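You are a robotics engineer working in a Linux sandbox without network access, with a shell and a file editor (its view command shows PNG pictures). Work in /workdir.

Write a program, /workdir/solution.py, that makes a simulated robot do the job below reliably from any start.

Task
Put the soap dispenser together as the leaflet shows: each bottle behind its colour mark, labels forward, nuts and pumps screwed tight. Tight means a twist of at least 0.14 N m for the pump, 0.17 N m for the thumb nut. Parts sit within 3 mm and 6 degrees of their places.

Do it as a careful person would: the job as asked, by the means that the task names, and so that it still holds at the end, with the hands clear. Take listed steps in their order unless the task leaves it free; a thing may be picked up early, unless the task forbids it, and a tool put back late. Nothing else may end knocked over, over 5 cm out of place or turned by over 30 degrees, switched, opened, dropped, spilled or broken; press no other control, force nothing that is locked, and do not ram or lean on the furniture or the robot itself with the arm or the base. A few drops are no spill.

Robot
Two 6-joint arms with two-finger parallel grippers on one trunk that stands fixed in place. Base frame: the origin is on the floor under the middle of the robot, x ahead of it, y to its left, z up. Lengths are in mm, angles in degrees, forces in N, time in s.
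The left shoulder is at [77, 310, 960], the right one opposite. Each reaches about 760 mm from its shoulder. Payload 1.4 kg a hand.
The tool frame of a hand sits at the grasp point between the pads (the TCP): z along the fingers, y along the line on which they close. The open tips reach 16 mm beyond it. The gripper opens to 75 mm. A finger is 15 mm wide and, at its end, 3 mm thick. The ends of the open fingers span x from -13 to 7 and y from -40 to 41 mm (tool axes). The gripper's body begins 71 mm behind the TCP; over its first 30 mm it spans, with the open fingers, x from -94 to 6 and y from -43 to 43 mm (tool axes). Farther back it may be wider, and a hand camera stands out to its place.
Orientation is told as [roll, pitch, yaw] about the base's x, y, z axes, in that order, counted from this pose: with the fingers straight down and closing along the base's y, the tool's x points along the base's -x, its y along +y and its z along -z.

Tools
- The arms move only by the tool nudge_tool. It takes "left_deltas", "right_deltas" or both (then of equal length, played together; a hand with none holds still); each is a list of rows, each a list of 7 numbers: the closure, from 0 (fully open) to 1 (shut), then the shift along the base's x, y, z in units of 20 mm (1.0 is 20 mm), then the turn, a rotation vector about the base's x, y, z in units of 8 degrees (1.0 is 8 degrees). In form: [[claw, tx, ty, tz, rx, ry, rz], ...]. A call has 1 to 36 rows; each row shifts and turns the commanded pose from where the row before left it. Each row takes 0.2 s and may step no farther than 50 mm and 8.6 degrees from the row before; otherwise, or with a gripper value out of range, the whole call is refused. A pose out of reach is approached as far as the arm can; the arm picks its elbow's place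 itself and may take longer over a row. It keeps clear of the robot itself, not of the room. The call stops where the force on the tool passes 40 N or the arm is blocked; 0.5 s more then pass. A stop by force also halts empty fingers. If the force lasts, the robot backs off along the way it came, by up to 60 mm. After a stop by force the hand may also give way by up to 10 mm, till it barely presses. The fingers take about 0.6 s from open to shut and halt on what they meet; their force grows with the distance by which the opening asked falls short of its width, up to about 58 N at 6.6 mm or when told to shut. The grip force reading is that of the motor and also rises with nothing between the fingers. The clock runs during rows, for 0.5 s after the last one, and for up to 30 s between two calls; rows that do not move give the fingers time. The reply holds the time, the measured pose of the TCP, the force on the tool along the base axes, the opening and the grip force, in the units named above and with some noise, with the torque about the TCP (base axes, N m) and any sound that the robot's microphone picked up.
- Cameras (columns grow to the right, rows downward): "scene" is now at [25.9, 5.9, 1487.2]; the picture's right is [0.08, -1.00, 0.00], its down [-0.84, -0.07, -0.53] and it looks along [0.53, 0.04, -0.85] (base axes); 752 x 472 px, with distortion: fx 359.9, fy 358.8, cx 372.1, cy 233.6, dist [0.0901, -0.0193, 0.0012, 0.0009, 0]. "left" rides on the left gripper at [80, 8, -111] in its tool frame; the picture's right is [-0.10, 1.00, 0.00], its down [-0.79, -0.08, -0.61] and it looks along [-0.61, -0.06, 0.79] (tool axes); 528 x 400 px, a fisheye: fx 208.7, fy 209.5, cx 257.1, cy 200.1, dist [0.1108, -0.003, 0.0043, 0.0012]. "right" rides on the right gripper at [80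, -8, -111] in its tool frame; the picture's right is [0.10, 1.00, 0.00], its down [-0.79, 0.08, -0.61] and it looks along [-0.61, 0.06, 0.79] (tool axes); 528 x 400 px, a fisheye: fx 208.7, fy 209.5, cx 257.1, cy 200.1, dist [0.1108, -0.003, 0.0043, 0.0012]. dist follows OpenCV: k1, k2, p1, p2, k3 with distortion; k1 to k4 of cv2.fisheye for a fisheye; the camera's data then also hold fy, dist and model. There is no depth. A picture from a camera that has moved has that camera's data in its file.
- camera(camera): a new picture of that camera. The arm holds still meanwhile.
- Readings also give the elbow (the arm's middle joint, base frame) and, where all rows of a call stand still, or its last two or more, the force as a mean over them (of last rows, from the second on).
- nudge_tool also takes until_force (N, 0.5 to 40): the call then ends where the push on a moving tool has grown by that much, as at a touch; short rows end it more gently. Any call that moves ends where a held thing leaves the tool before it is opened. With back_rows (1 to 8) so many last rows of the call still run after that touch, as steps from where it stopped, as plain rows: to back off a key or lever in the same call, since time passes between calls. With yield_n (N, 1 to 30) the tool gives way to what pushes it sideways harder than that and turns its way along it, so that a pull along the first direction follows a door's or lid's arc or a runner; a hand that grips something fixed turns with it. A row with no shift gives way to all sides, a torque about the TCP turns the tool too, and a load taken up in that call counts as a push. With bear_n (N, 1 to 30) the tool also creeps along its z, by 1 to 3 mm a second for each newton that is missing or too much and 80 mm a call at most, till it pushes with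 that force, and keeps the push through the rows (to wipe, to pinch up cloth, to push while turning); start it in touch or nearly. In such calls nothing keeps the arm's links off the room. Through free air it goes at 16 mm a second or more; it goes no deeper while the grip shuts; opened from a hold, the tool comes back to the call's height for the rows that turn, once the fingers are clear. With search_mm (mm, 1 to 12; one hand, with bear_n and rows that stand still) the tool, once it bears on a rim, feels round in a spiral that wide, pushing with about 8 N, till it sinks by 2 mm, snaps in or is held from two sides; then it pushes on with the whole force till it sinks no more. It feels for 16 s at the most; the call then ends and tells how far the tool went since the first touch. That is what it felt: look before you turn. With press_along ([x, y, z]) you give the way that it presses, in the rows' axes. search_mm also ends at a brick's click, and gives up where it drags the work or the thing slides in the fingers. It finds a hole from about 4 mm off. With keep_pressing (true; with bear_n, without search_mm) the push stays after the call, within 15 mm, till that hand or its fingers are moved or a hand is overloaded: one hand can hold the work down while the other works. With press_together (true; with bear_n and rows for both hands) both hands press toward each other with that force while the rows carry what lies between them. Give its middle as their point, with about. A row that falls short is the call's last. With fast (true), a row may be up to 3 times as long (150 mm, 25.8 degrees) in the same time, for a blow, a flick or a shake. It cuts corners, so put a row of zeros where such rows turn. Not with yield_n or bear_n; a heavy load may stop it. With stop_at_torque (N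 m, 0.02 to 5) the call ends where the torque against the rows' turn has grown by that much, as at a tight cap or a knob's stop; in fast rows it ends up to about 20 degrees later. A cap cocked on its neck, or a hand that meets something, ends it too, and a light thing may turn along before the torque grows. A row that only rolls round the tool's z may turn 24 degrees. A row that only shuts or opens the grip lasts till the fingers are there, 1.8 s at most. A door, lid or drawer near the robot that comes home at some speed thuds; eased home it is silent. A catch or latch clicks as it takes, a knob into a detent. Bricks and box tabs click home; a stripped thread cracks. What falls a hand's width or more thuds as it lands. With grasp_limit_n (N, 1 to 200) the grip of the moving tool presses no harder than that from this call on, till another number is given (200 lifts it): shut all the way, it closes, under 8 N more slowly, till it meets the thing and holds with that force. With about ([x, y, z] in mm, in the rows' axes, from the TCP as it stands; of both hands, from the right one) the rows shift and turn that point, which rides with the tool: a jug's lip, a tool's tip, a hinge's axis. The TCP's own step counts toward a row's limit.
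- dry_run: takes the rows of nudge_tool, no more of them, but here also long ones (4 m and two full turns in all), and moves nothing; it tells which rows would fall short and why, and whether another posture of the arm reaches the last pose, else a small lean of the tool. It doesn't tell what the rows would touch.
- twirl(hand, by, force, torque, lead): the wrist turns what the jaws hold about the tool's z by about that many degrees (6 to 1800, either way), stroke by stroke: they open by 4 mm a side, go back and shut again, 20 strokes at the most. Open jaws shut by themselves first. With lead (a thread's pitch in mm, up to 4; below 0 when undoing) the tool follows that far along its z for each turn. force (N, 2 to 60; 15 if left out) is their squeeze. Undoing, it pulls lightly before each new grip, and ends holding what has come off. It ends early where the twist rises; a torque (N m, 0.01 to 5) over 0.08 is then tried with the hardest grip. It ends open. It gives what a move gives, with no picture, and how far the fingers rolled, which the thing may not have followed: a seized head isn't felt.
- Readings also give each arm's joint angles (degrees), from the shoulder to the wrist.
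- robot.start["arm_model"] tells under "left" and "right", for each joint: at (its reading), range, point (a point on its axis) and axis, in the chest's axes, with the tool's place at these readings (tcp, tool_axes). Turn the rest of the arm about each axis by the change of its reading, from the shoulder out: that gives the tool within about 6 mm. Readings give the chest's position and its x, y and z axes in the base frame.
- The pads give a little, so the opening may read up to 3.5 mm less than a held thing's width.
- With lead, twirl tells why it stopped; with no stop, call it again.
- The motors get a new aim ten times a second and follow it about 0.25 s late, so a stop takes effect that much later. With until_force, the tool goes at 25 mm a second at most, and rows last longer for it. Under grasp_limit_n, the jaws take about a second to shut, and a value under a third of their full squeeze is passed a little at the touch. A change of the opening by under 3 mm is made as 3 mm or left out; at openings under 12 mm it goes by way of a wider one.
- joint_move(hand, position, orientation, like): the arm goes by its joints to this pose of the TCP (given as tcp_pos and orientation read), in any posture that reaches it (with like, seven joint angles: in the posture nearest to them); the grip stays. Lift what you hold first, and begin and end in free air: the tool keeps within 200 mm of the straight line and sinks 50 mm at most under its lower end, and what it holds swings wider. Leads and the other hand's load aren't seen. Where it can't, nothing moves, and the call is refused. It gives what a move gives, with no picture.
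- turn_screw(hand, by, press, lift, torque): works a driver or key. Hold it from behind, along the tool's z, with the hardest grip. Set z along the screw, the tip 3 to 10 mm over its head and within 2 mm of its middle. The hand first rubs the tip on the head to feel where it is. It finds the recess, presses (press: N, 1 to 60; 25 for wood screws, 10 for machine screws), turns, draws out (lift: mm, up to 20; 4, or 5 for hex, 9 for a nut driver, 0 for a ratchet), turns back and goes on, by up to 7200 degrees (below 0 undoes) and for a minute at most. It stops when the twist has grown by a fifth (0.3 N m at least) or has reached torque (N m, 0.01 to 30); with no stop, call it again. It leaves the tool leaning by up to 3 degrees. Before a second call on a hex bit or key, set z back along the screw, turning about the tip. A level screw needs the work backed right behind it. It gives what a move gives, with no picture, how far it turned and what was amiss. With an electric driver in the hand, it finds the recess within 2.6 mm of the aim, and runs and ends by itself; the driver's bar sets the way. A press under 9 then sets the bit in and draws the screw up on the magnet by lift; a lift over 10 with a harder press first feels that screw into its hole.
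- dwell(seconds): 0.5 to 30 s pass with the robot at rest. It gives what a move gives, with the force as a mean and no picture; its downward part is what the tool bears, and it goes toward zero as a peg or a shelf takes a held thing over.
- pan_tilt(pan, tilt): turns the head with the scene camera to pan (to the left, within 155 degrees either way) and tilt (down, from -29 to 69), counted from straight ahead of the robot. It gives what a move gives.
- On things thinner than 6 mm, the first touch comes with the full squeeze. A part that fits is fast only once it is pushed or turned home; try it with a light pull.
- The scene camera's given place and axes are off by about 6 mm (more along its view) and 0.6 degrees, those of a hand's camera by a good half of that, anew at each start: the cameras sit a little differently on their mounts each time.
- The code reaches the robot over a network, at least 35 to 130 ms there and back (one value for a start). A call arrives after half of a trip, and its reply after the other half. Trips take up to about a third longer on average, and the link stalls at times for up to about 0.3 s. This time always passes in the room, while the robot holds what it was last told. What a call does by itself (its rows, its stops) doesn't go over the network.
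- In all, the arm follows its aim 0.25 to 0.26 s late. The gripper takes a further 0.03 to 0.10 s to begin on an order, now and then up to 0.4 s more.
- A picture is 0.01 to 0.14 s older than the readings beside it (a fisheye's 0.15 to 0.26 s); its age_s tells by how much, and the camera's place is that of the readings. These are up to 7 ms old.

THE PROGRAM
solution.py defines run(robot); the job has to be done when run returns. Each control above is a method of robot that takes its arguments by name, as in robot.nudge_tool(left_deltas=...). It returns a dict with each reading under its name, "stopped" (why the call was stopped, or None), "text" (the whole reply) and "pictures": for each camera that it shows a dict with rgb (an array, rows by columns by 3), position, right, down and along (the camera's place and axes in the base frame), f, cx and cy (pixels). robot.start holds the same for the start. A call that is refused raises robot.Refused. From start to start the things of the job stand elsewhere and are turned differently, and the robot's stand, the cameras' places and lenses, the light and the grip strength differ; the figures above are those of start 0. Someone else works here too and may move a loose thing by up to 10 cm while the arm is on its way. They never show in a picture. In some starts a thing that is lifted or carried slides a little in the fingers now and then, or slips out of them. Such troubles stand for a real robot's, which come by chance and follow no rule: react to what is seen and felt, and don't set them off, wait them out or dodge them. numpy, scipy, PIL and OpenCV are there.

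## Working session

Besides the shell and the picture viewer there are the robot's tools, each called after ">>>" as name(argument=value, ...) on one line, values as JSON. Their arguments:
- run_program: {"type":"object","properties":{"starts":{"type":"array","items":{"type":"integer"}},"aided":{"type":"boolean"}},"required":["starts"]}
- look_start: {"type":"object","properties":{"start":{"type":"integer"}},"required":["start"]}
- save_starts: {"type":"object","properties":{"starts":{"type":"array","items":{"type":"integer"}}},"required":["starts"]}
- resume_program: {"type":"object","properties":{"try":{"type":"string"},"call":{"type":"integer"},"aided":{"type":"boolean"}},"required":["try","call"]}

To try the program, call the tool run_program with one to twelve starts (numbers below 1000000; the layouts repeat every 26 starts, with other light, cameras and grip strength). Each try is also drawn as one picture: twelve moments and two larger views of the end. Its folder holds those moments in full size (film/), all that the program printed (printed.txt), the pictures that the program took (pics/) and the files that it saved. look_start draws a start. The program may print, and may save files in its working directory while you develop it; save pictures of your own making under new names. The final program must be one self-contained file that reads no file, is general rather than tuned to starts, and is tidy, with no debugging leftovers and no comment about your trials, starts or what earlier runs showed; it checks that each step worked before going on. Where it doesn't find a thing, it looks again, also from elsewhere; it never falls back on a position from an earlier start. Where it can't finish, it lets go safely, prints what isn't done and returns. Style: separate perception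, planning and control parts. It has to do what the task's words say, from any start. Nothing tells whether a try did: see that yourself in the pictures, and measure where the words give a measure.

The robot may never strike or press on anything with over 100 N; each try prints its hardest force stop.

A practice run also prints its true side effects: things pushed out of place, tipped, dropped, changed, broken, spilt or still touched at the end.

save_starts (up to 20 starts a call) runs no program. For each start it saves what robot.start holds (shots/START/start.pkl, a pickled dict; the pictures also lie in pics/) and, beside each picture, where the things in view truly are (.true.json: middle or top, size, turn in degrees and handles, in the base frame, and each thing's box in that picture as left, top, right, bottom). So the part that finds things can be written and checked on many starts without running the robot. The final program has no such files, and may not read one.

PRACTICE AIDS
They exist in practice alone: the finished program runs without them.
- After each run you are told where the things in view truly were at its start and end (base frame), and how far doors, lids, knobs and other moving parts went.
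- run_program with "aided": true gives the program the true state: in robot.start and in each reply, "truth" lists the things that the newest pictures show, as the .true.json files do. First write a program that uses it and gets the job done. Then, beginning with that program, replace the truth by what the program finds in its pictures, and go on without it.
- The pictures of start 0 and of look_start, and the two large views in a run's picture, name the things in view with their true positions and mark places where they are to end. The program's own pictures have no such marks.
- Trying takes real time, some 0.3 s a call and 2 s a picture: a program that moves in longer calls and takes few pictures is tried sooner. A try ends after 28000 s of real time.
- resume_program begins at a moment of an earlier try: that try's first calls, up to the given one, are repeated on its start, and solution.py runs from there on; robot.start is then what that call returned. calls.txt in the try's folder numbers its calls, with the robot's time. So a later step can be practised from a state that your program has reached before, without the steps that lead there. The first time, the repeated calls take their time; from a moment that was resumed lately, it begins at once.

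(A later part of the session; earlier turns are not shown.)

```bash
cd /workdir && cat src/m7_arm.py src/m8_hands.py
```

```text
# ==================================================================================================
# Control: one arm
# ==================================================================================================

TRAVEL_STEP = np.array([4.0, 4, 4, 6, 6, 8])      # degrees of each joint in one row
BACKSWING = np.array([0.9, 0.9, 0.9, 0.9, 1.2, 1.2])
FRICTION = np.array([[-0.45, -1.3, -0.85, -0.55, -0.55, -0.53], [0.45, 0.9, 0.6, 0.55, 0.55, 0.53]])


def joint_line(start, end):
    count = max(2, int(np.ceil((abs(end - start) / TRAVEL_STEP).max())))
    return [start + (end - start) * share for share in eased(count)]


def straight_line(start, end, step):
    span = max(length(end[:3, 3] - start[:3, 3]), 2.5 * length(turn_vector(inverse(start) @ end)))
    return [blend(start, end, share) for share in eased(max(2, int(np.ceil(span / step))))]


class Arm:
    """One arm. It is sent to true poses; the world model turns them into motor angles.

    A joint stops short of its command by its friction, so each command leads by what that joint
    was last seen to trail in that direction.
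    """

    def __init__(self, robot, world, hand):
        self.robot, self.world, self.hand = robot, world, hand
        self.reply = robot.start
        self.command = read_pose(robot.start, hand)
        self.aim = self.joints.copy()
        self.way = np.ones(6)
        self.trail = FRICTION.copy()
        self.closure = 0.0

    @property
    def joints(self):
        return self.world.joints[self.hand]

    @property
    def pose(self):
        return self.world.pose(self.hand)

    @property
    def opening(self):
        return self.reply[self.hand + "_gripper_width"]

    @property
    def twist(self):
        """The torque (N m) against a clockwise turn about the vertical."""
        return self.reply[self.hand + "_wrist_torque"][2]

    def _send(self, commands, rest, play, **options):
        """Play commanded joint angles, one row each unless a step is too long for a row."""
        rows = []
        for joints in commands:
            pose = tool_at(self.hand, np.clip(joints, LOWEST - 1, HIGHEST + 1))
            shift, turn = pose[:3, 3] - self.command[:3, 3], turn_vector(pose[:3, :3] @ self.command[:3, :3].T)
            count = 1 + int(max(length(shift) / 49, length(turn) / 8.5))
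            rows += [[self.closure, *(shift / 20 / count).tolist(), *(turn / 8 / count).tolist()]] * count
            self.command = pose
        rows += [[self.closure] + [0.0] * 6] * rest
        for first in range(0, len(rows), 36):
            self.reply = self.robot.nudge_tool(**{self.hand + "_deltas": rows[first:first + 36]}, **options)
            reading = read_pose(self.reply, self.hand)
            self.world.arm_moved(self.hand, joints_at(self.hand, reading), play, self.opening)
            if self.reply["stopped"]:
                self.command, self.aim = reading, self.joints.copy()
                raise Trouble(f"the {self.hand} arm was stopped: {self.reply['stopped']}")

    def _follow(self, path, free):
        """Go through these motor angles. In free air, learn from where the joints end."""
        play, commands, run = self.world.play[self.hand], [], np.zeros(6)
        for joints in path:
            onward = (joints - self.aim) * self.way
            step = self.way * np.where(onward > -0.1, np.maximum(onward, 0), onward)
            run = np.where(step * self.way < 0, 0, run) + abs(step)
            self.way = np.where(step * self.way < 0, -self.way, self.way)
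            self.aim = self.aim + step
            play = np.clip(play + step / 0.2, -1, 1)
            commands.append(self.aim + self.trail[(self.way > 0).astype(int), range(6)])
        self._send(commands, 2, play)
        if free:
            lag = np.clip(self.aim - self.joints, -1, 1)
            self.trail[(self.way > 0).astype(int), range(6)] += 0.6 * (run > 0.6) * lag

    def _motor_joints(self, pose, play=np.zeros(6)):
        joints = self.world.motor_joints(self.hand, pose, play)
        if joint_room(joints) < min(-2, joint_room(self.joints) - 2):
            raise Trouble(f"a pose is out of the {self.hand} arm's reach")
        return joints

    def move(self, poses, free=True):
        self._follow([self._motor_joints(pose) for pose in poses], free)

    def slide(self, start, end, step=5.0, free=True):
        self.move(straight_line(start, end, step), free)

    def withdraw(self, shift):
        """Move by this shift, or as much of it as is within reach."""
        poses = straight_line(self.pose, moved(*shift) @ self.pose, 9.0)
        rooms = [joint_room(self.world.motor_joints(self.hand, pose)) for pose in poses]
        self.move([pose for pose, room in zip(poses, np.minimum.accumulate(rooms)) if room > 0], free=False)

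    def settle(self, pose):
        """Come to a pose from a little above it, with every joint moving, so that none is left stuck."""
        way = self._motor_joints(pose) - self.world.motor_joints(self.hand, moved(z=12) @ pose)
        way = np.where(abs(way) > 0.25, np.sign(way), (1, 1, 1, 1, -1, 1)) * np.maximum(abs(way), BACKSWING)
        end = self._motor_joints(pose, np.sign(way))
        self._follow(joint_line(self.aim, end - way) + [end - way * share for share in np.linspace(1, 0, 5)], True)

    def relax(self):
        """Stop pushing on what the hand touches."""
        self._follow(joint_line(self.aim, self.joints), False)

    def open(self, opening):
        closure = float(np.clip(1 - opening / FULL_OPENING, 0, 1))
        if closure != self.closure:
            self.closure = closure
            self._send([], 3, self.world.play[self.hand])

    def shut(self, force):
        self.closure = 1.0
        self._send([], 3, self.world.play[self.hand], grasp_limit_n=force)


# ==================================================================================================
# Control: handling parts under the hand cameras
# ==================================================================================================

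PADS = np.array([[0, -15, 8], [0, 15, 8]])        # points of the tool by which it is lined up
SWAY = (0.5, 0.2, 0.5, 0.5, 1.0, 0.5)             # how far a held part may settle in the grip unseen
SEATED = (1.0, 1.0, 1.5, 1.5, 1.5, 1.5)           # how far a part that was let go may be off
TIGHT = 0.25              # N m over the twist of free running: well above what either part needs

# A part goes in from a hover, where it is lined up so closely (mm). Each step then lowers it to a
# depth, and it has to get below a height to count as having gone in. All are counted from its seat.
Feed = namedtuple("Feed", "hover within steps")


def circling(pose, middle, radius):
    """Poses that go twice round a small circle about a pose while they rock about the vertical."""
    angles = np.linspace(0, 4 * np.pi, 19)[1:]
    radii = radius * np.sqrt(abs(np.sin(angles / 4)))
    return [moved(r * np.cos(a), r * np.sin(a)) @ about(middle, turned(z=0.6 * r * np.sin(1.5 * a))) @ pose
            for a, r in zip(angles, radii)]


def steps_to(start, end):
    """Angles from just after the start to the end, close enough for one row each."""
    return np.linspace(start, end, 2 + int(abs(end - start) / 7.5))[1:]


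class Hands:
    """Both arms: travelling, lining up, taking, feeding in, screwing and letting go."""

    def __init__(self, robot, world, watch):
        self.world, self.watch = world, watch
        self.arms = {hand: Arm(robot, world, hand) for hand in SIDE}
        self.parked = set()
        self.sources = {}         # the parent and the pose from which each part was taken

    # ---- getting about

    def park(self, *hands):
        for hand in hands:
            if hand not in self.parked:
                self.arms[hand].move(plan_route(self.world, hand, parking_pose(hand)))
                self.parked.add(hand)

    def travel(self, hand, pose):
        self.park(*(other for other in SIDE if other != hand))
        route = plan_route(self.world, hand, pose)
        self.parked.discard(hand)
        self.arms[hand].move(route)

    def line_up(self, hand, name, goal, points, within, *expected):
        """Bring the tool, or the part in it, to a goal that may itself become better known."""
        world, arm = self.world, self.arms[hand]

        def miss():
            errors = carry(world.pose(name), points) - carry(goal(), points)
            return max(length(errors[:, :2]).max(), abs(errors[:, 2]).max() / 2.5)

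        for looks in range(6):
            for tries in range(5):
                if miss() < within * (0.8 + 0.1 * (tries + looks)):
                    break
                arm.settle(goal() @ world.pose(hand, name))
            self.watch.see(hand, *expected)
            if miss() < within * (1 + 0.15 * looks):
                return
        raise Trouble(f"the {hand} hand could not be lined up")

    # ---- taking and letting go

    def grips(self, hand, name):
        width = kind_of(name).width
        return max(0.4 * width, width - 5.5) < self.arms[hand].opening < width + 3

    def shut_on(self, hand, name, force):
        self.arms[hand].shut(force)
        if not self.grips(hand, name):
            raise Trouble(f"the fingers did not close on the {name}")

    def grip(self, name, plan):
        world, kind, hand, arm = self.world, kind_of(name), plan.hand, self.arms[plan.hand]

        def over(height):
            return moved(z=height) @ world.pose(name) @ plan.grasp

        arm.open(kind.width + JAW_ROOM)
        self.travel(hand, over(kind.above + 15))
        world.loosen(name, spread_on_plane(1.5, 1.5))
        self.watch.see(hand, name)
        self.line_up(hand, hand, lambda: over(kind.above), PADS, 1.8, name)
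        arm.slide(over(kind.above), over(0))
        self.shut_on(hand, name, kind.force)

    def take(self, name, plan):
        """Grip a part and lift it. The pads square it up; along them it stays as it was met."""
        world, hand, arm = self.world, plan.hand, self.arms[plan.hand]
        self.grip(name, plan)
        self.sources[name] = world.parent(name), world.pose(name, world.parent(name))
        along = (inverse(plan.grasp) @ world.pose(hand, name))[:3, 3] * (1, 0, 1)
        world.put(name, inverse(plan.square @ moved(*along)), (1.5, 1, 1.5, 2, 2, 2), hand)
        arm.slide(arm.pose, moved(z=kind_of(name).lift) @ arm.pose, free=False)
        self.check_load(hand, name)

    def check_load(self, hand, name, *expected):
        if not self.grips(hand, name):
            raise Trouble(f"the {name} slipped out")
        self.world.loosen(name, SWAY)
        self.watch.see(hand, name, *expected)

    def bring(self, hand, name, pose):
        """Carry a part to a pose near the holder, and look there."""
        self.travel(hand, pose @ self.world.pose(hand, name))
        self.world.loosen("holder", spread_on_plane(0.7, 0.3))
        self.check_load(hand, name, "holder")

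    def shift(self, hand, name, start, end, step=4.0):
        grip = self.world.pose(hand, name)
        self.arms[hand].slide(start @ grip, end @ grip, step, free=False)

    def let_go(self, hand, name, parent, pose, spread=SEATED):
        """Open the fingers, believe the part to have this pose on its parent, and draw back along its axis."""
        arm, up = self.arms[hand], self.world.pose(name)[:3, 2]
        arm.relax()
        arm.open(kind_of(name).release)
        self.world.put(name, pose, spread, parent)
        arm.withdraw(up * (kind_of(name).above + 17))

    def drag(self, plan):
        """Slide the holder by one of its walls, taking some of its weight off the table."""
        world, arm, kind = self.world, self.arms[plan.hand], KINDS["holder"]
        self.grip("holder", plan)
        grip, goal = world.pose(plan.hand, "holder"), plan.way.seat
        sent, aim = moved(z=kind.lift) @ world.pose("holder"), moved(z=kind.lift) @ goal
        arm.slide(arm.pose, sent @ grip, free=False)
        try:
            for _ in range(3):
                arm.slide(sent @ grip, aim @ grip, 6, free=False)
                now, sent = arm.pose @ inverse(grip), aim
                shift, turn = np.clip(goal[:2, 3] - now[:2, 3], -12, 12), np.clip(wrap(heading(goal) - heading(now)), -5, 5)
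                if length(shift) < 5 and abs(turn) < 3:
                    break
                aim = moved(*shift) @ aim @ turned(z=turn)
            arm.slide(sent @ grip, upright(*now[:2, 3], TABLE - 2, heading(now)) @ grip, free=False)
        finally:
            now = arm.pose @ inverse(grip)
            world.put("holder", upright(*now[:2, 3], TABLE, heading(now)), spread_on_plane(4, 3))
        self.let_go(plan.hand, "holder", None, world.pose("holder"), spread_on_plane(4, 3))
        self.watch.see(plan.hand, "holder")

    # ---- feeding parts in

    def feed(self, hand, name, seat, points, feed):
        """Lower a held part into its seat (a function, as the seat's pose keeps being learnt)."""
        def over(height):
            return moved(z=height) @ seat()

        def goes_in(depth, entered):
            for radius in (0, 1.2, 2.4, 3.6):
                if radius:
                    tool = over(depth - 5 * radius) @ self.world.pose(hand, name)
                    self.arms[hand].move(circling(tool, seat()[:3, 3], radius), free=False)
                self.check_load(hand, name, "holder")
                if (carry(self.world.pose(name), points) - carry(seat(), points))[:, 2].max() < entered:
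                    return True
            return False

        for _ in range(4):
            self.line_up(hand, name, lambda: over(feed.hover), points, feed.within, name, "holder")
            height = feed.hover
            for depth, entered in feed.steps:
                self.shift(hand, name, over(height), over(depth))
                height = depth
                if not goes_in(depth, entered):
                    break
            else:
                return
            self.shift(hand, name, over(height), over(feed.hover))
        raise Trouble(f"the {name} would not go in")

    def start_thread(self, hand, name, seat, depth, angle):
        """Turn a part that is pressed on its thread until it holds, and let go."""
        world, grip = self.world, self.world.pose(hand, name)
        self.arms[hand].move([moved(z=depth) @ seat @ turned(z=-turn) @ grip for turn in steps_to(0, angle)], free=False)
        pose = world.pose(name, "holder")
        self.let_go(hand, name, "holder", upright(*pose[:3, 3], heading(pose)), (1, 1, 1.5, 1, 1, 3))

    # ---- screwing parts tight

    def tighten(self, name):
        """Screw a part down, stroke by stroke, until it resists with the twist that counts as tight."""
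        world, kind, thread = self.world, kind_of(name), THREADS[name.split()[-1]]
        strokes = choose_strokes(world, name)
        hand, arm, hover = strokes.hand, self.arms[strokes.hand], max(thread.rise, kind.above)

        def around(yaw, rise=0.0):
            return grasp_pose(world.pose(name)[:3, 3] + (0, 0, thread.grip + rise), yaw, strokes.tilt, thread.pad)

        def first_yaw():
            """A nozzle has to lie in the gap between the fingers, with room for them to slip on."""
            if world.shapes[name].period == 1:
                return strokes.first
            off = wrap(strokes.first - heading(world.pose(name)) - 90 - 85, 180) + 85
            return strokes.first - max(0.0, off - 15)

        arm.open(kind.release)
        self.travel(hand, around(first_yaw(), hover + 5))
        self.watch.see(hand, name)
        force, free_twists, yaw, rise = 32.0, [0.08], None, hover
        for _ in range(int(16 / thread.pitch) + 6):
            start = first_yaw()
            if yaw is not None:
                arm.move([around(turn, rise) for turn in steps_to(yaw, start)])
            if rise:
                self.line_up(hand, hand, lambda: around(start, rise), PADS, 2.2, name)
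                arm.slide(around(start, rise), around(start), 6)
            self.shut_on(hand, name, force)
            yaw, twists = self.stroke(hand, name, around, start, strokes.last, free_twists)
            arm.open(kind.release)
            self.watch.see(hand, name)
            if self.height_over_seat(name) < 1.2 and (twists > TIGHT).sum() > 1:
                arm.withdraw((0, 0, hover + 8))
                return
            if (twists > TIGHT / 2).sum() > 1:
                if force > 50:
                    break
                force += 10
            rise = thread.rise
            if rise:
                arm.slide(around(yaw), around(yaw, rise), 8)
        raise Trouble(f"the {name} did not come tight")

    def height_over_seat(self, name):
        return self.world.pose(name, "holder")[2, 3] - THREADS[name.split()[-1]].seat

    def stroke(self, hand, name, around, start, last, free_twists):
        """Turn a gripped part clockwise, in small chunks near its seat. Returns the yaw reached and the twists met."""
        world, arm, thread = self.world, self.arms[hand], THREADS[name.split()[-1]]
        descent = thread.pitch / 360
        free_run = (self.height_over_seat(name) - 0.7 - 0.4 * thread.pitch) / descent
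        yaw, followed, twists = start, 0.0, np.zeros(0)
        while yaw > last + 2 and (twists > TIGHT).sum() < 2:
            free = free_run - (start - yaw) > 2 * thread.chunk
            chunk = min(90.0, free_run - (start - yaw)) if free else thread.chunk / (1 + 0.7 * (twists > TIGHT).any())
            end = max(last, yaw - chunk)
            arm.move([around(turn, (turn - start) * descent - 1) for turn in steps_to(yaw, end)], free=False)
            twists = np.append(twists, arm.twist - np.median(free_twists))
            if free and twists[-1] < TIGHT:
                free_twists.append(arm.twist)
            followed += (yaw - end) * (twists[-1] < TIGHT)
            yaw = end
        if twists[-1] > TIGHT / 2:
            arm.relax()
        pose = moved(z=-followed * descent) @ world.pose(name, "holder") @ turned(z=-followed)
        world.put(name, pose, (0.5, 0.5, 0.3 * thread.pitch, 0.3, 0.3, 6), "holder")
        return yaw, twists

    # ---- getting out of trouble

    def put_back(self, hand, name):
        """Return a held part to where it was taken from."""
        world, kind, (parent, pose) = self.world, kind_of(name), self.sources[name]

        def over(height):
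            return moved(z=height) @ world.pose(parent) @ pose

        if world.pose(name)[2, 3] < world.pose("holder")[2, 3] + 125 + kind.lift:
            self.arms[hand].withdraw((0, 0, kind.lift))
        self.travel(hand, over(kind.lift) @ world.pose(hand, name))
        self.line_up(hand, name, lambda: over(kind.lift), part_points(world.shapes[name]), 3)
        self.shift(hand, name, over(kind.lift), over(-2))
        self.let_go(hand, name, parent, pose, spread_on_plane(3, 3))

    def set_down(self, hand, name):
        """Lower a held part until it touches something, and let go."""
        arm = self.arms[hand]
        goal = arm.pose
        while arm.pose[2, 3] - goal[2, 3] < 9 and goal[2, 3] > TABLE:
            goal = moved(z=-8) @ goal
            arm.move([goal], free=False)
        self.let_go(hand, name, None, self.world.pose(name))
        self.watch.suspects.add(name)

    def clear(self):
        """Whatever the hands were doing, leave them empty and parked."""
        world = self.world
        for hand, arm in self.arms.items():
            name = world.held(hand)
            for release in (self.put_back, self.set_down):
                if name and world.held(hand) and self.grips(hand, name):
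                    with contextlib.suppress(Trouble):
                        release(hand, name)
            if world.held(hand):
                world.put(name, world.pose(name), SEATED)
                world.forget(name)
            if arm.closure == 1:
                arm.relax()
                arm.open(arm.opening + 16)
            if hand not in self.parked:
                arm.withdraw((0, 0, 50))
        self.park(*SIDE)
```

```bash
cd /workdir && cat src/m9_job.py tmp/devtools.py
```

```text
# ==================================================================================================
# Planning: the job
# ==================================================================================================

TRIES = 5                 # at each step
HEAD_PANS, HEAD_TILT = (12, -12, 34), 58
SURE = 0.975              # the odds at which a label's side counts as known
NECK_TOP = BASE[2] + BOTTLE_TOP - THREADS["pump"].seat        # over a pump's seat

BOTTLE_FEED = Feed(35, 1.5, ((16, 23), (-2, 5)))
PLATE_FEED = Feed(28, 1.2, ((15, 21.5), (-1, 9)))
NUT_FEED = Feed(13, 0.7, ((-1, 8.4),))
TUBE_FEED = Feed(NECK_TOP + TUBE + 8, 2.5, ((NECK_TOP + TUBE - 16, NECK_TOP + TUBE - 6),))
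COLLAR_FEED = Feed(NECK_TOP + 4, 1.0, ((-2, 11),))
NUT_START, PUMP_START = 60.0, 35.0                # turns that make a thread hold
PAN_LEAN, PAN_PITCH = 16.0, 2.5


def tipped_pan(end, pitch, along=0.0, forward=0.0, up=0.0):
    """The pan in the holder's frame, tipped onto the front corner at one end and shifted toward that corner."""
    tipped = about((end * PAN[0], -PAN[1], 0), turned(x=PAN_LEAN) @ turned(y=end * pitch))
    return moved(end * along, PAN_Y - forward, BASE[2] + up) @ tipped


class Job:
    """The leaflet's steps. Each one first looks at how far it has got, so it can be tried again."""

    def __init__(self, robot):
        self.robot, self.world = robot, World(robot.start)
        self.watch = Watch(robot, self.world)
        self.hands = Hands(robot, self.world, self.watch)

    def steps(self):
        """What to do, by which method, and with which arguments."""
        return [("find the parts", self.get_acquainted), ("stand the holder within reach", self.stand_holder),
                *((f"put the {name} in", self.fit_bottle, name) for name in ("green bottle", "white bottle", "orange bottle")),
                ("put the lock plate on", self.fit_plate),
                *((f"screw the {name} on", self.fit_nut, name) for name in NUTS),
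                *((f"screw the {name} on", self.fit_pump, name) for name in PUMPS),
                ("put the drip pan in", self.fit_pan), ("check the dispenser", self.check)]

    def run(self):
        steps = self.steps()
        while steps and self.attempt(*steps[0]):
            steps.pop(0)
        print("Not done: " + "; ".join(step[0] for step in steps) if steps else "The dispenser is put together.")

    def attempt(self, what, method, *arguments):
        for tries in range(TRIES):
            try:
                if tries:
                    self.hands.clear()
                    self.watch.survey()
                method(*arguments)
                return True
            except (Trouble, self.robot.Refused) as trouble:
                print(f"Could not {what}: {trouble}.")
        with contextlib.suppress(Trouble, self.robot.Refused):
            self.hands.clear()
        return False

    # ---- looking

    def look_from(self, hand, place, worth):
        """Go to the view that is worth most. Returns whether there was one."""
        tool = choose_view(self.watch, hand, place, worth)
        if tool is not None:
            self.hands.travel(hand, tool)
            self.hands.arms[hand].open(FULL_OPENING)
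        return tool is not None

    def locate(self, *names):
        """Search for those of these things whose place is not known, with the head and then with the hands."""
        world = self.world
        for pan in HEAD_PANS:
            if not world.shapes.keys() >= set(names):
                self.hands.park(*SIDE)
                self.robot.pan_tilt(pan=pan, tilt=HEAD_TILT)
                self.watch.survey()
        for name in names:
            if name not in world.shapes and not (world.shapes and self.search_by_hand(name)):
                raise Trouble(f"the {name} is nowhere to be seen")

    def search_by_hand(self, name):
        world = self.world
        places = [world.pose(other)[:3, 3] for other in (name, "holder", "pump board", "bottle board") if other in world.nodes]
        for place in places:
            hand = nearest_hand(place)
            unseen = grid(place[0] + np.arange(-120, 121, 20), place[1] + np.arange(-120, 121, 20), [TABLE + 15])

            def shown(view):
                return (view.free[view.index(view.project(unseen))] > 0) & view.unhidden(unseen, world.solids())

            for _ in range(2):
                if len(unseen) > 20 and self.look_from(hand, place, lambda view: shown(view).sum()):
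                    view = self.watch.picture(hand)
                    self.watch.learn(view)
                    if self.watch.search(view, name, (place[:2] - 140, place[:2] + 140)):
                        return True
                    unseen = unseen[~shown(view)]
        return False

    def get_acquainted(self):
        """Find the parts, then let each hand look at those on its side, which calibrates its arm."""
        self.locate("holder")
        places = [pose[:3, 3] for _, pose in self.world.solids()]
        for hand in ("right", "left"):
            middle = np.mean([place for place in places if nearest_hand(place) == hand] or places, 0)
            radius = np.clip(length(middle[:2] - shoulder(hand)[:2]) - 50, 280, 390)
            point, good = from_polar(hand, (radius, bearing(hand, middle), 950, 0, 0, 0))[:3, 3], 0
            for spin in (-45, 45, 0, -80, 80):
                if good < 2:
                    self.hands.travel(hand, viewing_pose(hand, point, 10, spin))
                    good += len(self.watch.see(hand)) > 1
            if good < 2:
                raise Trouble(f"the {hand} camera does not show the parts")

    def read_label(self, name):
        """The side of a bottle that bears its label. Looks from as many places as that takes."""
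        world, labels = self.world, self.watch.labels

        def worth(view):
            odds, total = label_odds(labels[name]), 0.0
            for k in np.flatnonzero(odds > 0.01):
                sharpness = label_pixels(view, world.pose(name) @ turned(z=90 * k), others)[1]
                total += odds[k] * np.clip(sharpness - 0.22, 0, 0.4)
            return total and total * view.outline(world.shapes[name], world.pose(name)).share

        for _ in range(6):
            place, others = world.pose(name)[:3, 3], world.solids(name)
            if label_odds(labels[name]).max() > SURE or not self.look_from(nearest_hand(place), place, worth):
                break
            self.watch.see(nearest_hand(place), name)
        return int(labels[name].argmax())

    def inspect(self, hand, name):
        """Look at a part once more, from a side that differs from where the hand's camera is now."""
        world, pose = self.world, self.world.pose(name)
        before, others = world.pose(hand + " camera")[:3, 3] - pose[:3, 3], world.solids(name)

        def worth(view):
            sight = view.pose[:3, 3] - pose[:3, 3]
            apart = length(np.cross(sight, before)) / length(sight) / length(before)
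            return apart * view.outline(world.shapes[name], pose, others).share / length(sight)

        if self.look_from(hand, pose[:3, 3], worth):
            self.watch.see(hand, name)

    def sits(self, name, seat, across=2.7, up=1.5, tilt=3.0):
        """Whether a part is on the holder, close to a seat that is given in the holder's frame."""
        if name not in self.world.shapes or self.world.parent(name) != "holder":
            return False
        off, period = inverse(seat) @ self.world.pose(name, "holder"), self.world.shapes[name].period
        turn = wrap(heading(off), 360 if name in MARKS else period)
        return length(off[:2, 3]) < across and abs(off[2, 3]) < up and lean(off) < tilt and abs(turn) < 5.5

    def rest(self, name, seat):
        """Having seen that a part sits, believe that it lies flat at its seat's height."""
        pose = self.world.pose(name, "holder")
        self.world.put(name, upright(*pose[:2, 3], seat[2, 3], heading(pose)), spread_on_plane(0.5, 0.5), "holder")

    # ---- the steps

    def stand_holder(self):
        world = self.world
        for _ in range(3):
            self.locate("holder")
            pose, goal = world.pose("holder"), choose_holder_place(world)
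            now, then = reach_margin(np.array([(*T[:2, 3], heading(T)) for T in (pose, goal)]))
            if now > 3 or then < now + 10:
                return
            self.hands.drag(choose_grasp(world, "holder", [Way(goal, [blend(pose, goal, s) for s in (0.5, 1)], 0)]))

    def ways_to(self, seat, heights, cost=0.0):
        """The way straight down to a seat that is given in the holder's frame."""
        return Way(seat, [moved(z=z) @ self.world.pose("holder") @ seat for z in heights], cost)

    def bottle_ways(self, name, side):
        """Into the pocket from its front or back. A wrong turn is a stopgap, to be put right by a second grasp."""
        ways = []
        for k in range(4):
            seat = moved(MARKS[name], ROW, BASE[2]) @ turned(z=-90 * k)
            if k == side or not self.sits(name, seat):
                down = self.ways_to(seat, (BOTTLE_FEED.hover + 8, 0), 0 if k == side else 60 + 10 * ((k - side) % 2 == 0))
                ways += [down._replace(poses=[self.world.pose("holder") @ moved(0, y, BOTTLE_FEED.hover + 14) @ seat,
                                              *down.poses]) for y in (-65, 65)]
        return sorted(ways, key=lambda way: way.cost)

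    def fit_bottle(self, name):
        world, hands = self.world, self.hands
        self.locate("holder", name)
        for _ in range(4):
            side = self.read_label(name)
            seat = moved(MARKS[name], ROW, BASE[2]) @ turned(z=-90 * side)
            if self.sits(name, seat):
                self.rest(name, seat)
                return
            plan, in_pocket = choose_grasp(world, name, self.bottle_ways(name, side)), world.parent(name) == "holder"
            hand, entry = plan.hand, inverse(world.pose("holder")) @ plan.way.poses[0]
            hands.take(name, plan)
            if in_pocket:
                out = upright(*entry[:3, 3], heading(world.pose(name, "holder")))
                hands.shift(hand, name, world.pose(name), world.pose("holder") @ out, 8)
            hands.bring(hand, name, world.pose("holder") @ entry)
            if self.watch.labels[name].argmax() != side:
                raise Trouble("its label is on another side")
            hover = moved(z=BOTTLE_FEED.hover + 6) @ plan.way.seat
            hands.shift(hand, name, world.pose("holder") @ entry, world.pose("holder") @ hover, 8)
            hands.feed(hand, name, lambda: world.pose("holder") @ plan.way.seat, grid([-20, 20], [-20, 20], [0]), BOTTLE_FEED)
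            hands.let_go(hand, name, "holder", plan.way.seat)
            self.watch.see(hand, name)
        raise Trouble("it does not sit as it should")

    def fit_plate(self):
        world, hands, seat = self.world, self.hands, moved(0, ROW, POST_TOP)
        self.locate("holder", "plate")
        if not self.sits("plate", seat, tilt=1.5):
            plan = choose_grasp(world, "plate", [self.ways_to(seat @ turned(z=yaw), (45, 0)) for yaw in (0, 180)])
            hands.take("plate", plan)
            hands.bring(plan.hand, "plate", moved(z=45) @ world.pose("holder") @ plan.way.seat)
            hands.feed(plan.hand, "plate", lambda: world.pose("holder") @ plan.way.seat,
                       grid([-POST, POST], [0], [0]), PLATE_FEED)
            hands.let_go(plan.hand, "plate", "holder", moved(z=1) @ plan.way.seat, (1, 1, 2.5, 2, 1.5, 1))
            self.watch.see(plan.hand, "plate")
            if not self.sits("plate", seat, tilt=1.5):
                self.inspect(plan.hand, "plate")
            if not self.sits("plate", seat, tilt=1.5):
                raise Trouble("it does not lie on the posts")
        self.rest("plate", seat)

    def is_threaded(self, name, axis, highest):
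        """Whether a part stands on a thread whose seat is given in the holder's frame."""
        if name not in self.world.shapes or self.world.parent(name) != "holder":
            return False
        off = inverse(axis) @ self.world.pose(name, "holder")
        return length(off[:2, 3]) < 2.7 and -1.5 < off[2, 3] < highest and lean(off) < 5

    def screw_ways(self, seat, arrival, start):
        ways = [self.ways_to(seat @ turned(z=yaw), (arrival, 0)) for yaw in range(0, 360, 10)]
        return [way._replace(poses=[*way.poses, way.poses[-1] @ turned(z=-start)]) for way in ways]

    def fit_nut(self, name):
        world, hands = self.world, self.hands
        seat = moved(POST * (2 * NUTS.index(name) - 1), ROW, THREADS["nut"].seat)
        self.locate("holder", name)
        if not self.is_threaded(name, seat, 8.4):
            plan = choose_grasp(world, name, self.screw_ways(seat, 30, NUT_START))
            hands.take(name, plan)
            hands.bring(plan.hand, name, moved(z=30) @ world.pose("holder") @ plan.way.seat)
            hands.feed(plan.hand, name, lambda: world.pose("holder") @ plan.way.seat, np.zeros((1, 3)), NUT_FEED)
            hands.start_thread(plan.hand, name, world.pose("holder") @ plan.way.seat, NUT_FEED.steps[-1][0], NUT_START)
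            self.watch.see(plan.hand, name)
            if not self.is_threaded(name, seat, 8.4):
                raise Trouble("it did not take the thread")
        hands.tighten(name)
        self.rest(name, seat)

    def neck_seat(self, bottle, yaw=0.0):
        """Where a pump sits on a bottle, in the holder's frame."""
        return upright(*carry(self.world.pose(bottle, "holder"), (0, 0, SHOULDER))[:2], THREADS["pump"].seat, yaw)

    def fit_pump(self, name):
        """The pumps go on from the bottle farthest from their board, so the hand need not reach over one."""
        world, hands = self.world, self.hands
        self.locate("holder", name, *MARKS)
        bottle = next((bottle for bottle in MARKS if self.is_threaded(name, self.neck_seat(bottle), 11)), None)
        if bottle is None:
            bare = [bottle for bottle in MARKS
                    if not any(self.is_threaded(pump, self.neck_seat(bottle), 11) for pump in PUMPS)]
            bottle = max(bare, key=lambda bottle: length(world.pose(bottle)[:3, 3] - shoulder("right")))
            plan = choose_grasp(world, name, self.screw_ways(self.neck_seat(bottle), TUBE_FEED.hover + 6, PUMP_START))

            def seat():
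                return world.pose("holder") @ self.neck_seat(bottle, heading(plan.way.seat))

            hands.take(name, plan)
            hands.bring(plan.hand, name, moved(z=TUBE_FEED.hover + 6) @ seat())
            hands.feed(plan.hand, name, seat, np.array([(0, 0, -TUBE), (0, 0, 0)]), TUBE_FEED)
            hands.shift(plan.hand, name, moved(z=TUBE_FEED.steps[-1][0]) @ seat(), moved(z=COLLAR_FEED.hover + 4) @ seat(), 6)
            hands.feed(plan.hand, name, seat, np.zeros((1, 3)), COLLAR_FEED)
            hands.start_thread(plan.hand, name, seat(), COLLAR_FEED.steps[-1][0], PUMP_START)
            world.loosen(bottle, spread_on_plane(0.5, 1.5))
            self.watch.see(plan.hand, name)
            if not self.is_threaded(name, self.neck_seat(bottle), 11):
                raise Trouble("it did not take the thread")
        world.loosen(bottle, spread_on_plane(0.5, 1.5))
        hands.tighten(name)
        world.loosen(bottle, spread_on_plane(0.5, 1.5))

    def fit_pan(self):
        """The bottles leave room only for a leaning hand. So the pan is set on a corner and slid into the rim's."""
        world, hands, seat = self.world, self.hands, moved(0, PAN_Y, BASE[2])
        self.locate("holder", "pan")
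        if not self.sits("pan", seat, up=1.2, tilt=2.5):
            ways = [self.ways_to(tipped_pan(end, PAN_PITCH, -3, -2.5) @ turned(z=yaw), (45, 0))
                    for end in (-1, 1) for yaw in (0, 180)]
            ways = [way._replace(poses=[world.pose("holder") @ moved(0, -15, 45) @ way.seat, way.poses[1]]) for way in ways]
            plan = choose_grasp(world, "pan", ways)
            hand, landing = plan.hand, plan.way.seat
            end, flip = np.sign(landing[0, 2]), turned(z=180 * (landing[0, 0] < 0))
            hands.take("pan", plan)
            hands.bring(hand, "pan", world.pose("holder") @ moved(0, -15, 45) @ landing)
            hands.shift(hand, "pan", world.pose("pan"), world.pose("holder") @ moved(0, -2, 16) @ landing, 6)
            corner = carry(inverse(flip), [(end * PAN[0], -PAN[1], 0)])
            hands.feed(hand, "pan", lambda: world.pose("holder") @ landing, np.vstack([corner, corner * (-1, 1, 1)]),
                       Feed(11, 1.3, ((-3, 2.2),)))
            stops = [moved(z=-3) @ landing, tipped_pan(end, PAN_PITCH, 7, 6, -3) @ flip, tipped_pan(end, 0, 6, 5, -4) @ flip]
            for a, b in zip(stops, stops[1:]):
                hands.shift(hand, "pan", world.pose("holder") @ a, world.pose("holder") @ b, 2)
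            hands.check_load(hand, "pan")
            hands.let_go(hand, "pan", "holder", moved(z=1) @ seat @ flip, (2, 2, 2, 4, 1.5, 1))
            self.watch.see(hand, "pan")
            self.inspect(hand, "pan")
            if not self.sits("pan", seat, up=1.2, tilt=2.5):
                raise Trouble("it does not lie in its rim")

    def check(self):
        self.hands.park(*SIDE)
        gone = self.watch.learn(self.watch.picture("scene"))[1]
        amiss = [name for name in gone if not name.endswith("board")]
        if amiss:
            raise Trouble("the head camera does not show in place: " + ", ".join(amiss))


def run(robot):
    Job(robot).run()


import pickle,time,base64,zlib,traceback,functools
np.set_printoptions(suppress=True,linewidth=200,precision=2)
TR=open('trace.txt','w');JOB=[None];SPY=[None]
def fmt(x): return str(np.round(x,2)) if isinstance(x,(float,np.floating)) else str(np.round(x,1)) if isinstance(x,np.ndarray) else str(x)
def note(*a):
    s=SPY[0];TR.write('%4d %5.0f '%(s.n,s.t)+' '.join(map(fmt,a))+'\n');TR.flush()
def rel(W,a,b):
    T=W.pose(a,b);return np.r_[T[:3,3],turn_vector(T)].round(1)
TNAMES={'dispenser holder':'holder','lock plate':'plate','thumb nut':'nut','drip pan':'pan','pump':'pump','bottle board':'bottle board','pump board':'pump board','shampoo refill bottle':'orange bottle','conditioner refill bottle':'white bottle','body wash refill bottle':'green bottle'}
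CENTRE={'holder':(0,0,58),'plate':(0,0,2),'nut':(0,0,7.5),'pan':(0,0,8.5),'pump':(0,-5.5,-7.7),'bottle':(0,0,57),'board':(0,0,4)}
def true_of(W,name):
    tr=SPY[0].truth
    if not tr or name not in W.nodes: return None
    k=name if name in TNAMES.values() else name.split()[-1]
    c=carry(W.pose(name),CENTRE[name.split()[-1]])
    ts=[t for t in tr if TNAMES.get(t['name'])==k]
    return min(ts,key=lambda t:length(np.array(t['centre'])-c)) if ts else None
def true_rel(W,name):
    """true centre in the true holder's frame, yaw, tilt, and the estimate's error in that frame"""
    t,h=true_of(W,name),true_of(W,'holder')
    if t is None: return ''
    H=upright(*h['centre'][:2],740,h['yaw']) if h and name!='holder' else frame()
    E=W.pose(name,'holder') if h and name!='holder' else W.pose(name)
    c=carry(inverse(H),t['centre']);y=wrap(t['yaw']-heading(H));e=carry(E,CENTRE[name.split()[-1]])-c
    return 'T(%.0f %.0f %.0f y%.0f t%s) err(%.1f %.1f %.1f y%.0f l%.0f)'%(*c,y,t['tilt'],*e,wrap(heading(E)-y,W.shapes[name].period) if name in W.shapes else 0,lean(E))
class Spy:
    def __init__(s,r): s._r=r;s.n=0;s.t=r.start['time_s'];s.start=r.start;s.Refused=r.Refused;s.truth=r.start.get('truth');s.last=None;s.log=[];s.pics=0
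    def __getattr__(s,k):
        f=getattr(s._r,k)
        def g(**kw):
            out=f(**kw);s.n+=1;s.last=out;s.t=out.get('time_s',s.t)
            if out.get('truth'): s.truth=out['truth']
            if out.get('stopped'): note('STOP',k,out['stopped'])
            snd=[l for l in out.get('text','').split('\n') if 'sound' in l.lower() or 'thud' in l.lower() or 'click' in l.lower()]
            if snd: note('SOUND',snd)
            s.log.append((s.n,k,kw,{a:b for a,b in out.items() if a not in('pictures','text','arm_model')}))
            return out
        return g
def pack_world(W):
    W=W.copy();W.nodes={k:tuple(v) for k,v in W.nodes.items()};W.shapes=list(W.shapes);return W.__dict__
def unpack_world(d):
    W=World.__new__(World);W.__dict__=d;W.nodes={k:Node(*v) for k,v in W.nodes.items()};W.shapes={k:THINGS[k][0] for k in W.shapes};return W
def checkpoint(J,tag):
    A={h:{k:v for k,v in a.__dict__.items() if k not in('robot','world')} for h,a in J.hands.arms.items()}
    for a in A.values(): a['reply']={k:v for k,v in a['reply'].items() if k not in('pictures','truth','arm_model')}
    rest=lambda o,skip:{k:v for k,v in o.__dict__.items() if k not in skip}
    pickle.dump((pack_world(J.world),A,rest(J,('robot','world','watch','hands')),rest(J.watch,('robot','world','blanks')),rest(J.hands,('world','watch','arms')),FIRST[0],SPY[0].n),open('ck_%04d.pkl'%SPY[0].n,'wb'))
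FIRST=[None]
def restore(robot,blob):
    Wd,A,j,w,h,first,n=pickle.loads(zlib.decompress(base64.b64decode(blob)));robot.start=first;robot.n=n;J=Job(robot);W=unpack_world(Wd);J.world.__dict__=W.__dict__
    J.__dict__.update(j);J.watch.__dict__.update(w);J.hands.__dict__.update(h)
    for k,d in A.items(): J.hands.arms[k].__dict__.update(d)
    return J
def draw(world,view,sc=2):
    O=[view.outline(world.shapes[n],world.pose(n),world.solids(n)) for n in world.shapes];uv=np.vstack([o.pixels for o in O]+[np.zeros((0,2))])
    im=(255*np.clip(view.light/view.middle*.3,0,1)**(1/2.2)*(.6+.4*view.free[...,None])).astype(np.uint8)
    im=cv2.resize(np.ascontiguousarray(im[...,::-1]),None,fx=sc,fy=sc,interpolation=cv2.INTER_CUBIC)
    for u,v in uv: cv2.circle(im,(int(((u+.5)*sc-.5)*16),int(((v+.5)*sc-.5)*16)),11,(255,0,255),-1,cv2.LINE_AA,4)
    return im
def hook(cls,name,before=None,after=None):
    f=getattr(cls,name)
    @functools.wraps(f)
    def g(self,*a,**k):
        if before: before(self,*a)
        try: out=f(self,*a,**k)
        except Trouble as e:
            if not getattr(e,'noted',0): note('TROUBLE in',name,e);e.noted=1
            raise
        if after: after(self,out,*a)
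        return out
    setattr(cls,name,g)
LAST={}
def short(n): return n if ' ' not in n else n[:2]+n.split()[-1][:2]
hook(World,'observe',after=lambda W,m,view,*a:LAST.__setitem__('m',m) if W is JOB[0].world and not a else None)
_pic=Watch.picture
def picture(self,camera):
    out=self.robot.camera(camera=camera);pickle.dump((pack_world(self.world),camera,out['pictures'][camera],out.get('truth')),open('w_%04d.pkl'%SPY[0].n,'wb'))
    return self.world.view(out['pictures'][camera],camera)
Watch.picture=picture
def after_learn(w,out,view):
    W=w.world;cv2.imwrite('o_%04d.jpg'%SPY[0].n,draw(W,view),[1,80])
    note('  see',view.camera[0],' '.join('%s%s:%.2f/%.2f/%.2f'%('!' if n in out[1] else '',short(n),*m) for n,m in LAST.get('m',{}).items() if m.share>.1))
    n=LAST.get('focus')
    if n in W.shapes: note('     ',n,'on',W.parent(n),true_rel(W,n),'grip %s'%rel(W,n,W.parent(n)) if W.parent(n) in SIDE else '',w.labels.get(n,''))
hook(Watch,'learn',after=after_learn)
hook(Watch,'search',after=lambda w,out,view,n,*a:note('search',n,out,true_rel(w.world,n) if out else ''))
hook(Watch,'see')
def at_step(J,what,method,*a):
    LAST['focus']=a[0] if a else {'fit_plate':'plate','fit_pan':'pan'}.get(method.__name__,'holder');checkpoint(J,what);note('==',what)
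    pickle.dump(SPY[0].log,open('log.pkl','wb'))
def after_step(J,ok,what,*a):
    n=LAST['focus'];note('== done' if ok else '== FAILED',what,true_rel(J.world,n),'| holder',true_rel(J.world,'holder'))
hook(Job,'attempt',at_step,after_step)
def brief(a): return [x for x in a if isinstance(x,(str,int,float))]
for _n in 'park travel line_up grip take bring let_go drag feed start_thread tighten put_back set_down clear shut_on'.split():
    hook(Hands,_n,before=(lambda _n:lambda s,*a:note(_n,*brief(a)) if _n!='park' else None)(_n),after=(lambda s,o,h,*a:note('  opening',s.arms[h].opening)) if _n=='shut_on' else None)
hook(Hands,'stroke',after=lambda s,o,h,n,around,start,last,free:note('  stroke',h,start-o[0],'twists',np.round(o[1],2).tolist(),'free',float(np.median(free)),'h',s.height_over_seat(n)))
hook(Arm,'settle',after=lambda s,o,pose:note('  settle miss',(s.pose[:3,3]-pose[:3,3]),turn_vector(s.pose@inverse(pose))))
hook(Arm,'slide',after=lambda s,o,a,pose,*r:note('  slide miss',(s.pose[:3,3]-pose[:3,3]),turn_vector(s.pose@inverse(pose)),'F',np.array(s.reply[s.hand+'_force'])))
for _n in 'fit_bottle fit_plate fit_nut fit_pump fit_pan check stand_holder get_acquainted inspect'.split(): hook(Job,_n)
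_cg=choose_grasp
def choose_grasp(W,n,ways):
    p=_cg(W,n,ways);note('plan',n,p.hand,'tilt',lean(p.grasp),'cost',p.way.cost);return p
BLOB=None;FROM=0;UNTIL=99
def run(robot):
    robot=SPY[0]=Spy(robot);FIRST[0]={k:v for k,v in robot.start.items() if k not in('arm_model','truth')}
    J=JOB[0]=restore(robot,BLOB) if BLOB else Job(robot);FIRST[0]={k:v for k,v in robot.start.items() if k not in('arm_model','truth')}
    steps=J.steps;J.steps=lambda:steps()[FROM:UNTIL]
    global checkpoint
    _ck=checkpoint
    def checkpoint(J,t):
        s=J.__dict__.pop('steps');_ck(J,t);J.steps=s
    try: J.run()
    except Exception: note(traceback.format_exc());raise
    finally: pickle.dump(robot.log,open('log.pkl','wb'))
    if robot.truth:
        for n in J.world.shapes: note('END',n,true_rel(J.world,n))
```

```bash
cd /workdir && cat tmp/lib.py tmp/band.py tmp/band2.py tmp/band3.py tmp/lg.py; ls runs | tail -15; ls runs/024* | head -30
```

```text
import glob,json,pickle,time,sys,os
for _f in sorted(glob.glob('/workdir/src/m*.py')): exec(compile(open(_f).read(),_f,'exec'))
np.set_printoptions(suppress=True,linewidth=200,precision=2)
def truth(s):
    T={}
    for c in ('scene','left','right'):
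        for t in json.load(open(f'/workdir/shots/{s%26}/pics/000_{c}.true.json'))['things']: T[(t['name'],tuple(t['centre']))]=t
    return list(T.values())
def true_poses(tr):
    out={};n={'pump':0,'nut':0}
    for t in tr:
        k={'dispenser holder':'holder','lock plate':'plate','thumb nut':'nut','drip pan':'pan','pump':'pump','bottle board':'bottle board','pump board':'pump board','shampoo refill bottle':'orange bottle','conditioner refill bottle':'white bottle','body wash refill bottle':'green bottle'}.get(t['name'])
        if not k: continue
        T=upright(*t['centre'][:2],t['foot_top_z'][0],t['yaw'])
        if k=='pump': T=T@moved(0,5.5,60)
        if k in n: n[k]+=1;k+=f' {n[k]}'
        out[k]=T
    return out
def shape_of(k):
    return holder_shape() if k=='holder' else board_shape(k[0]=='p') if 'board' in k else bottle_shape(k.split()[0]) if 'bottle' in k else plate_shape() if k=='plate' else pan_shape() if k=='pan' else nut_shape() if 'nut' in k else pump_shape()
def draw(world,view,names=None,sc=2,crop=True,rgb=None,pad=15):
    O=[view.outline(world.shapes[n],world.pose(n),world.solids(n)) for n in names or world.shapes];uv=np.vstack([o.pixels for o in O]);h,w=view.free.shape
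    x0,y0,x1,y1=0,0,w,h
    if crop and len(uv): x0,y0=np.maximum(uv.min(0)-pad,0).astype(int);x1,y1=np.minimum(uv.max(0)+pad,[w,h]).astype(int)
    im=(255*np.clip(view.light/view.middle*.3,0,1)**(1/2.2)*(.6+.4*view.free[...,None])).astype(np.uint8)
    im=cv2.resize(np.ascontiguousarray(im[y0:y1,x0:x1,::-1]),None,fx=sc,fy=sc,interpolation=cv2.INTER_CUBIC)
    for u,v in uv: cv2.circle(im,(int(((u-x0+.5)*sc-.5)*16),int(((v-y0+.5)*sc-.5)*16)),11,(255,0,255),-1,cv2.LINE_AA,4)
    return im
def tile(ims,cols,f='/workdir/tmp/a.png',maxw=1600):
    ims=list(ims);rows=[]
    for i in range(0,len(ims),cols):
        h=max(m.shape[0] for m in ims[i:i+cols]);rows.append(np.hstack([cv2.copyMakeBorder(m,0,h-m.shape[0],0,2,0) for m in ims[i:i+cols]]))
    w=max(r.shape[1] for r in rows);m=np.vstack([cv2.copyMakeBorder(r,0,2,0,w-r.shape[1],0) for r in rows])
    if w>maxw: m=cv2.resize(m,None,fx=maxw/w,fy=maxw/w,interpolation=cv2.INTER_AREA)
    cv2.imwrite(f,m)
def load_world(f):
    W=World.__new__(World);W.__dict__=pickle.load(open(f,'rb')) if isinstance(f,str) else f;W.nodes={k:Node(*v) for k,v in W.nodes.items()};W.shapes={k:shape_of(k) for k in W.shapes};return W
exec(open('/workdir/tmp/lib.py').read())
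def load(r,s):
    log=pickle.load(open(f'/workdir/runs/{r}_start{s}/log.pkl','rb'));first=pickle.load(open(f'/workdir/runs/{r}_start{s}/ck_0000.pkl','rb'))[5]
    C={h:read_pose(first,h) for h in SIDE};Q={h:joints_at(h,C[h]) for h in SIDE};out=[]
    for n,k,kw,o in log:
        if k!='nudge_tool': continue
        h='left' if 'left_deltas' in kw else 'right';path=[joints_at(h,C[h])]
        for row in kw[h+'_deltas']:
            C[h]=frame(rotation(np.array(row[4:])*8)@C[h][:3,:3],C[h][:3,3]+20*np.array(row[1:4]));path.append(joints_at(h,C[h]))
        q=joints_at(h,read_pose(o,h))
        if o['stopped']: C[h]=read_pose(o,h);Q[h]=q;continue
        out.append(dict(n=n,h=h,path=np.array(path),q0=Q[h],q=q,cl=kw[h+'_deltas'][-1][0],tau=weight_torques(link_frames(h,q)),o=o));Q[h]=q
    return out
if __name__=='__main__':
  for s in (26,28,29,30,31,32):
    D=load('024',s)
    for h in SIDE:
        txt=[]
        for j in range(6):
            up=[];dn=[]
            for d in D:
                if d['h']!=h or d['cl']==1: continue
                p=d['path'][:,j];i=len(p)-1
                sg=np.sign(p[-1]-p[max(0,len(p)-6)])
                while i>0 and (p[i]-p[i-1])*sg>-1e-3: i-=1
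                if abs(p[-1]-p[i])>4: (up if sg>0 else dn).append(p[-1]-d['q'][j])
            txt.append('%5.2f~%.2f %5.2f~%.2f'%(np.median(dn),np.std(dn),np.median(up),np.std(up)) if up and dn else '-')
        print(s,h[0],' | '.join(txt))
exec(open('/workdir/tmp/band.py').read().split("if __name__")[0])
r,s,h=sys.argv[1],int(sys.argv[2]),sys.argv[3]
D=[d for d in load(r,s) if d['h']==h];rows=[]
for d in D:
    P=d['path'];e=np.full(6,np.nan)
    for j in range(6):
        p=P[:,j];i=len(p)-1;sg=np.sign(p[-1]-p[max(0,len(p)-6)])
        while i>0 and (p[i]-p[i-1])*sg>-1e-3: i-=1
        if abs(p[-1]-p[i])>2.5 and d['cl']<1: e[j]=p[-1]-d['q'][j]-FRICTION[int(sg>0),j]
    rows.append((d['n'],e,min(joint_room(p) for p in P)))
for k in range(0,len(rows),25):
    R=rows[k:k+25];print(R[0][0],np.nanmedian([x[1] for x in R],0).round(1),'room %.1f'%min(x[2] for x in R))
exec(open('/workdir/tmp/band.py').read().split("if __name__")[0])
r,s,h,a,b=sys.argv[1],int(sys.argv[2]),sys.argv[3],int(sys.argv[4]),int(sys.argv[5])
for d in load(r,s):
    if d['h']==h and a<=d['n']<=b:
        C=tool_at(h,d['path'][-1]);T=tool_at(h,d['q'])
        print(d['n'],len(d['path'])-1,'%.1f'%d['cl'],(d['path'][-1]-d['q']).round(1),(C[:3,3]-T[:3,3]).round(0),turn_vector(C@inverse(T)).round(0),d['q'].round(0))
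import pickle,sys,numpy as np
r,s,a,b=sys.argv[1],sys.argv[2],int(sys.argv[3]),int(sys.argv[4]);keys=sys.argv[5:]
for n,k,kw,o in pickle.load(open(f'/workdir/runs/{r}_start{s}/log.pkl','rb')):
    if a<=n<=b:
        h='left' if 'left_deltas' in kw else 'right' if 'right_deltas' in kw else None
        if h: print(n,h[0],len(kw[h+'_deltas']),'cl %.2f'%kw[h+'_deltas'][-1][0],o['time_s'],o[h+'_tcp_pos'],'w',o[h+'_gripper_width'],'g',o[h+'_grasp_force'],'F',o[h+'_force'],'Tz',o[h+'_wrist_torque'][2],*[(t['centre'],t['yaw'],t['tilt']) for t in o.get('truth') or [] if any(x in t['name'] for x in keys)])
022_start35
022_start36
022_start37
023_start26
023_start27
023_start28
023_start29
024_start26
024_start27
024_start28
024_start29
024_start30
024_start31
024_start32
024_start33
runs/024_start26:
calls.txt
ck_0000.pkl
ck_0013.pkl
ck_0031.pkl
ck_0058.pkl
ck_0088.pkl
ck_0111.pkl
ck_0141.pkl
film
film.png
log.pkl
o_0004.jpg
o_0006.jpg
o_0008.jpg
o_0011.jpg
o_0013.jpg
o_0016.jpg
o_0018.jpg
o_0020.jpg
o_0031.jpg
o_0034.jpg
o_0037.jpg
o_0039.jpg
o_0043.jpg
o_0045.jpg
o_0050.jpg
o_0052.jpg
o_0054.jpg
o_0058.jpg
```

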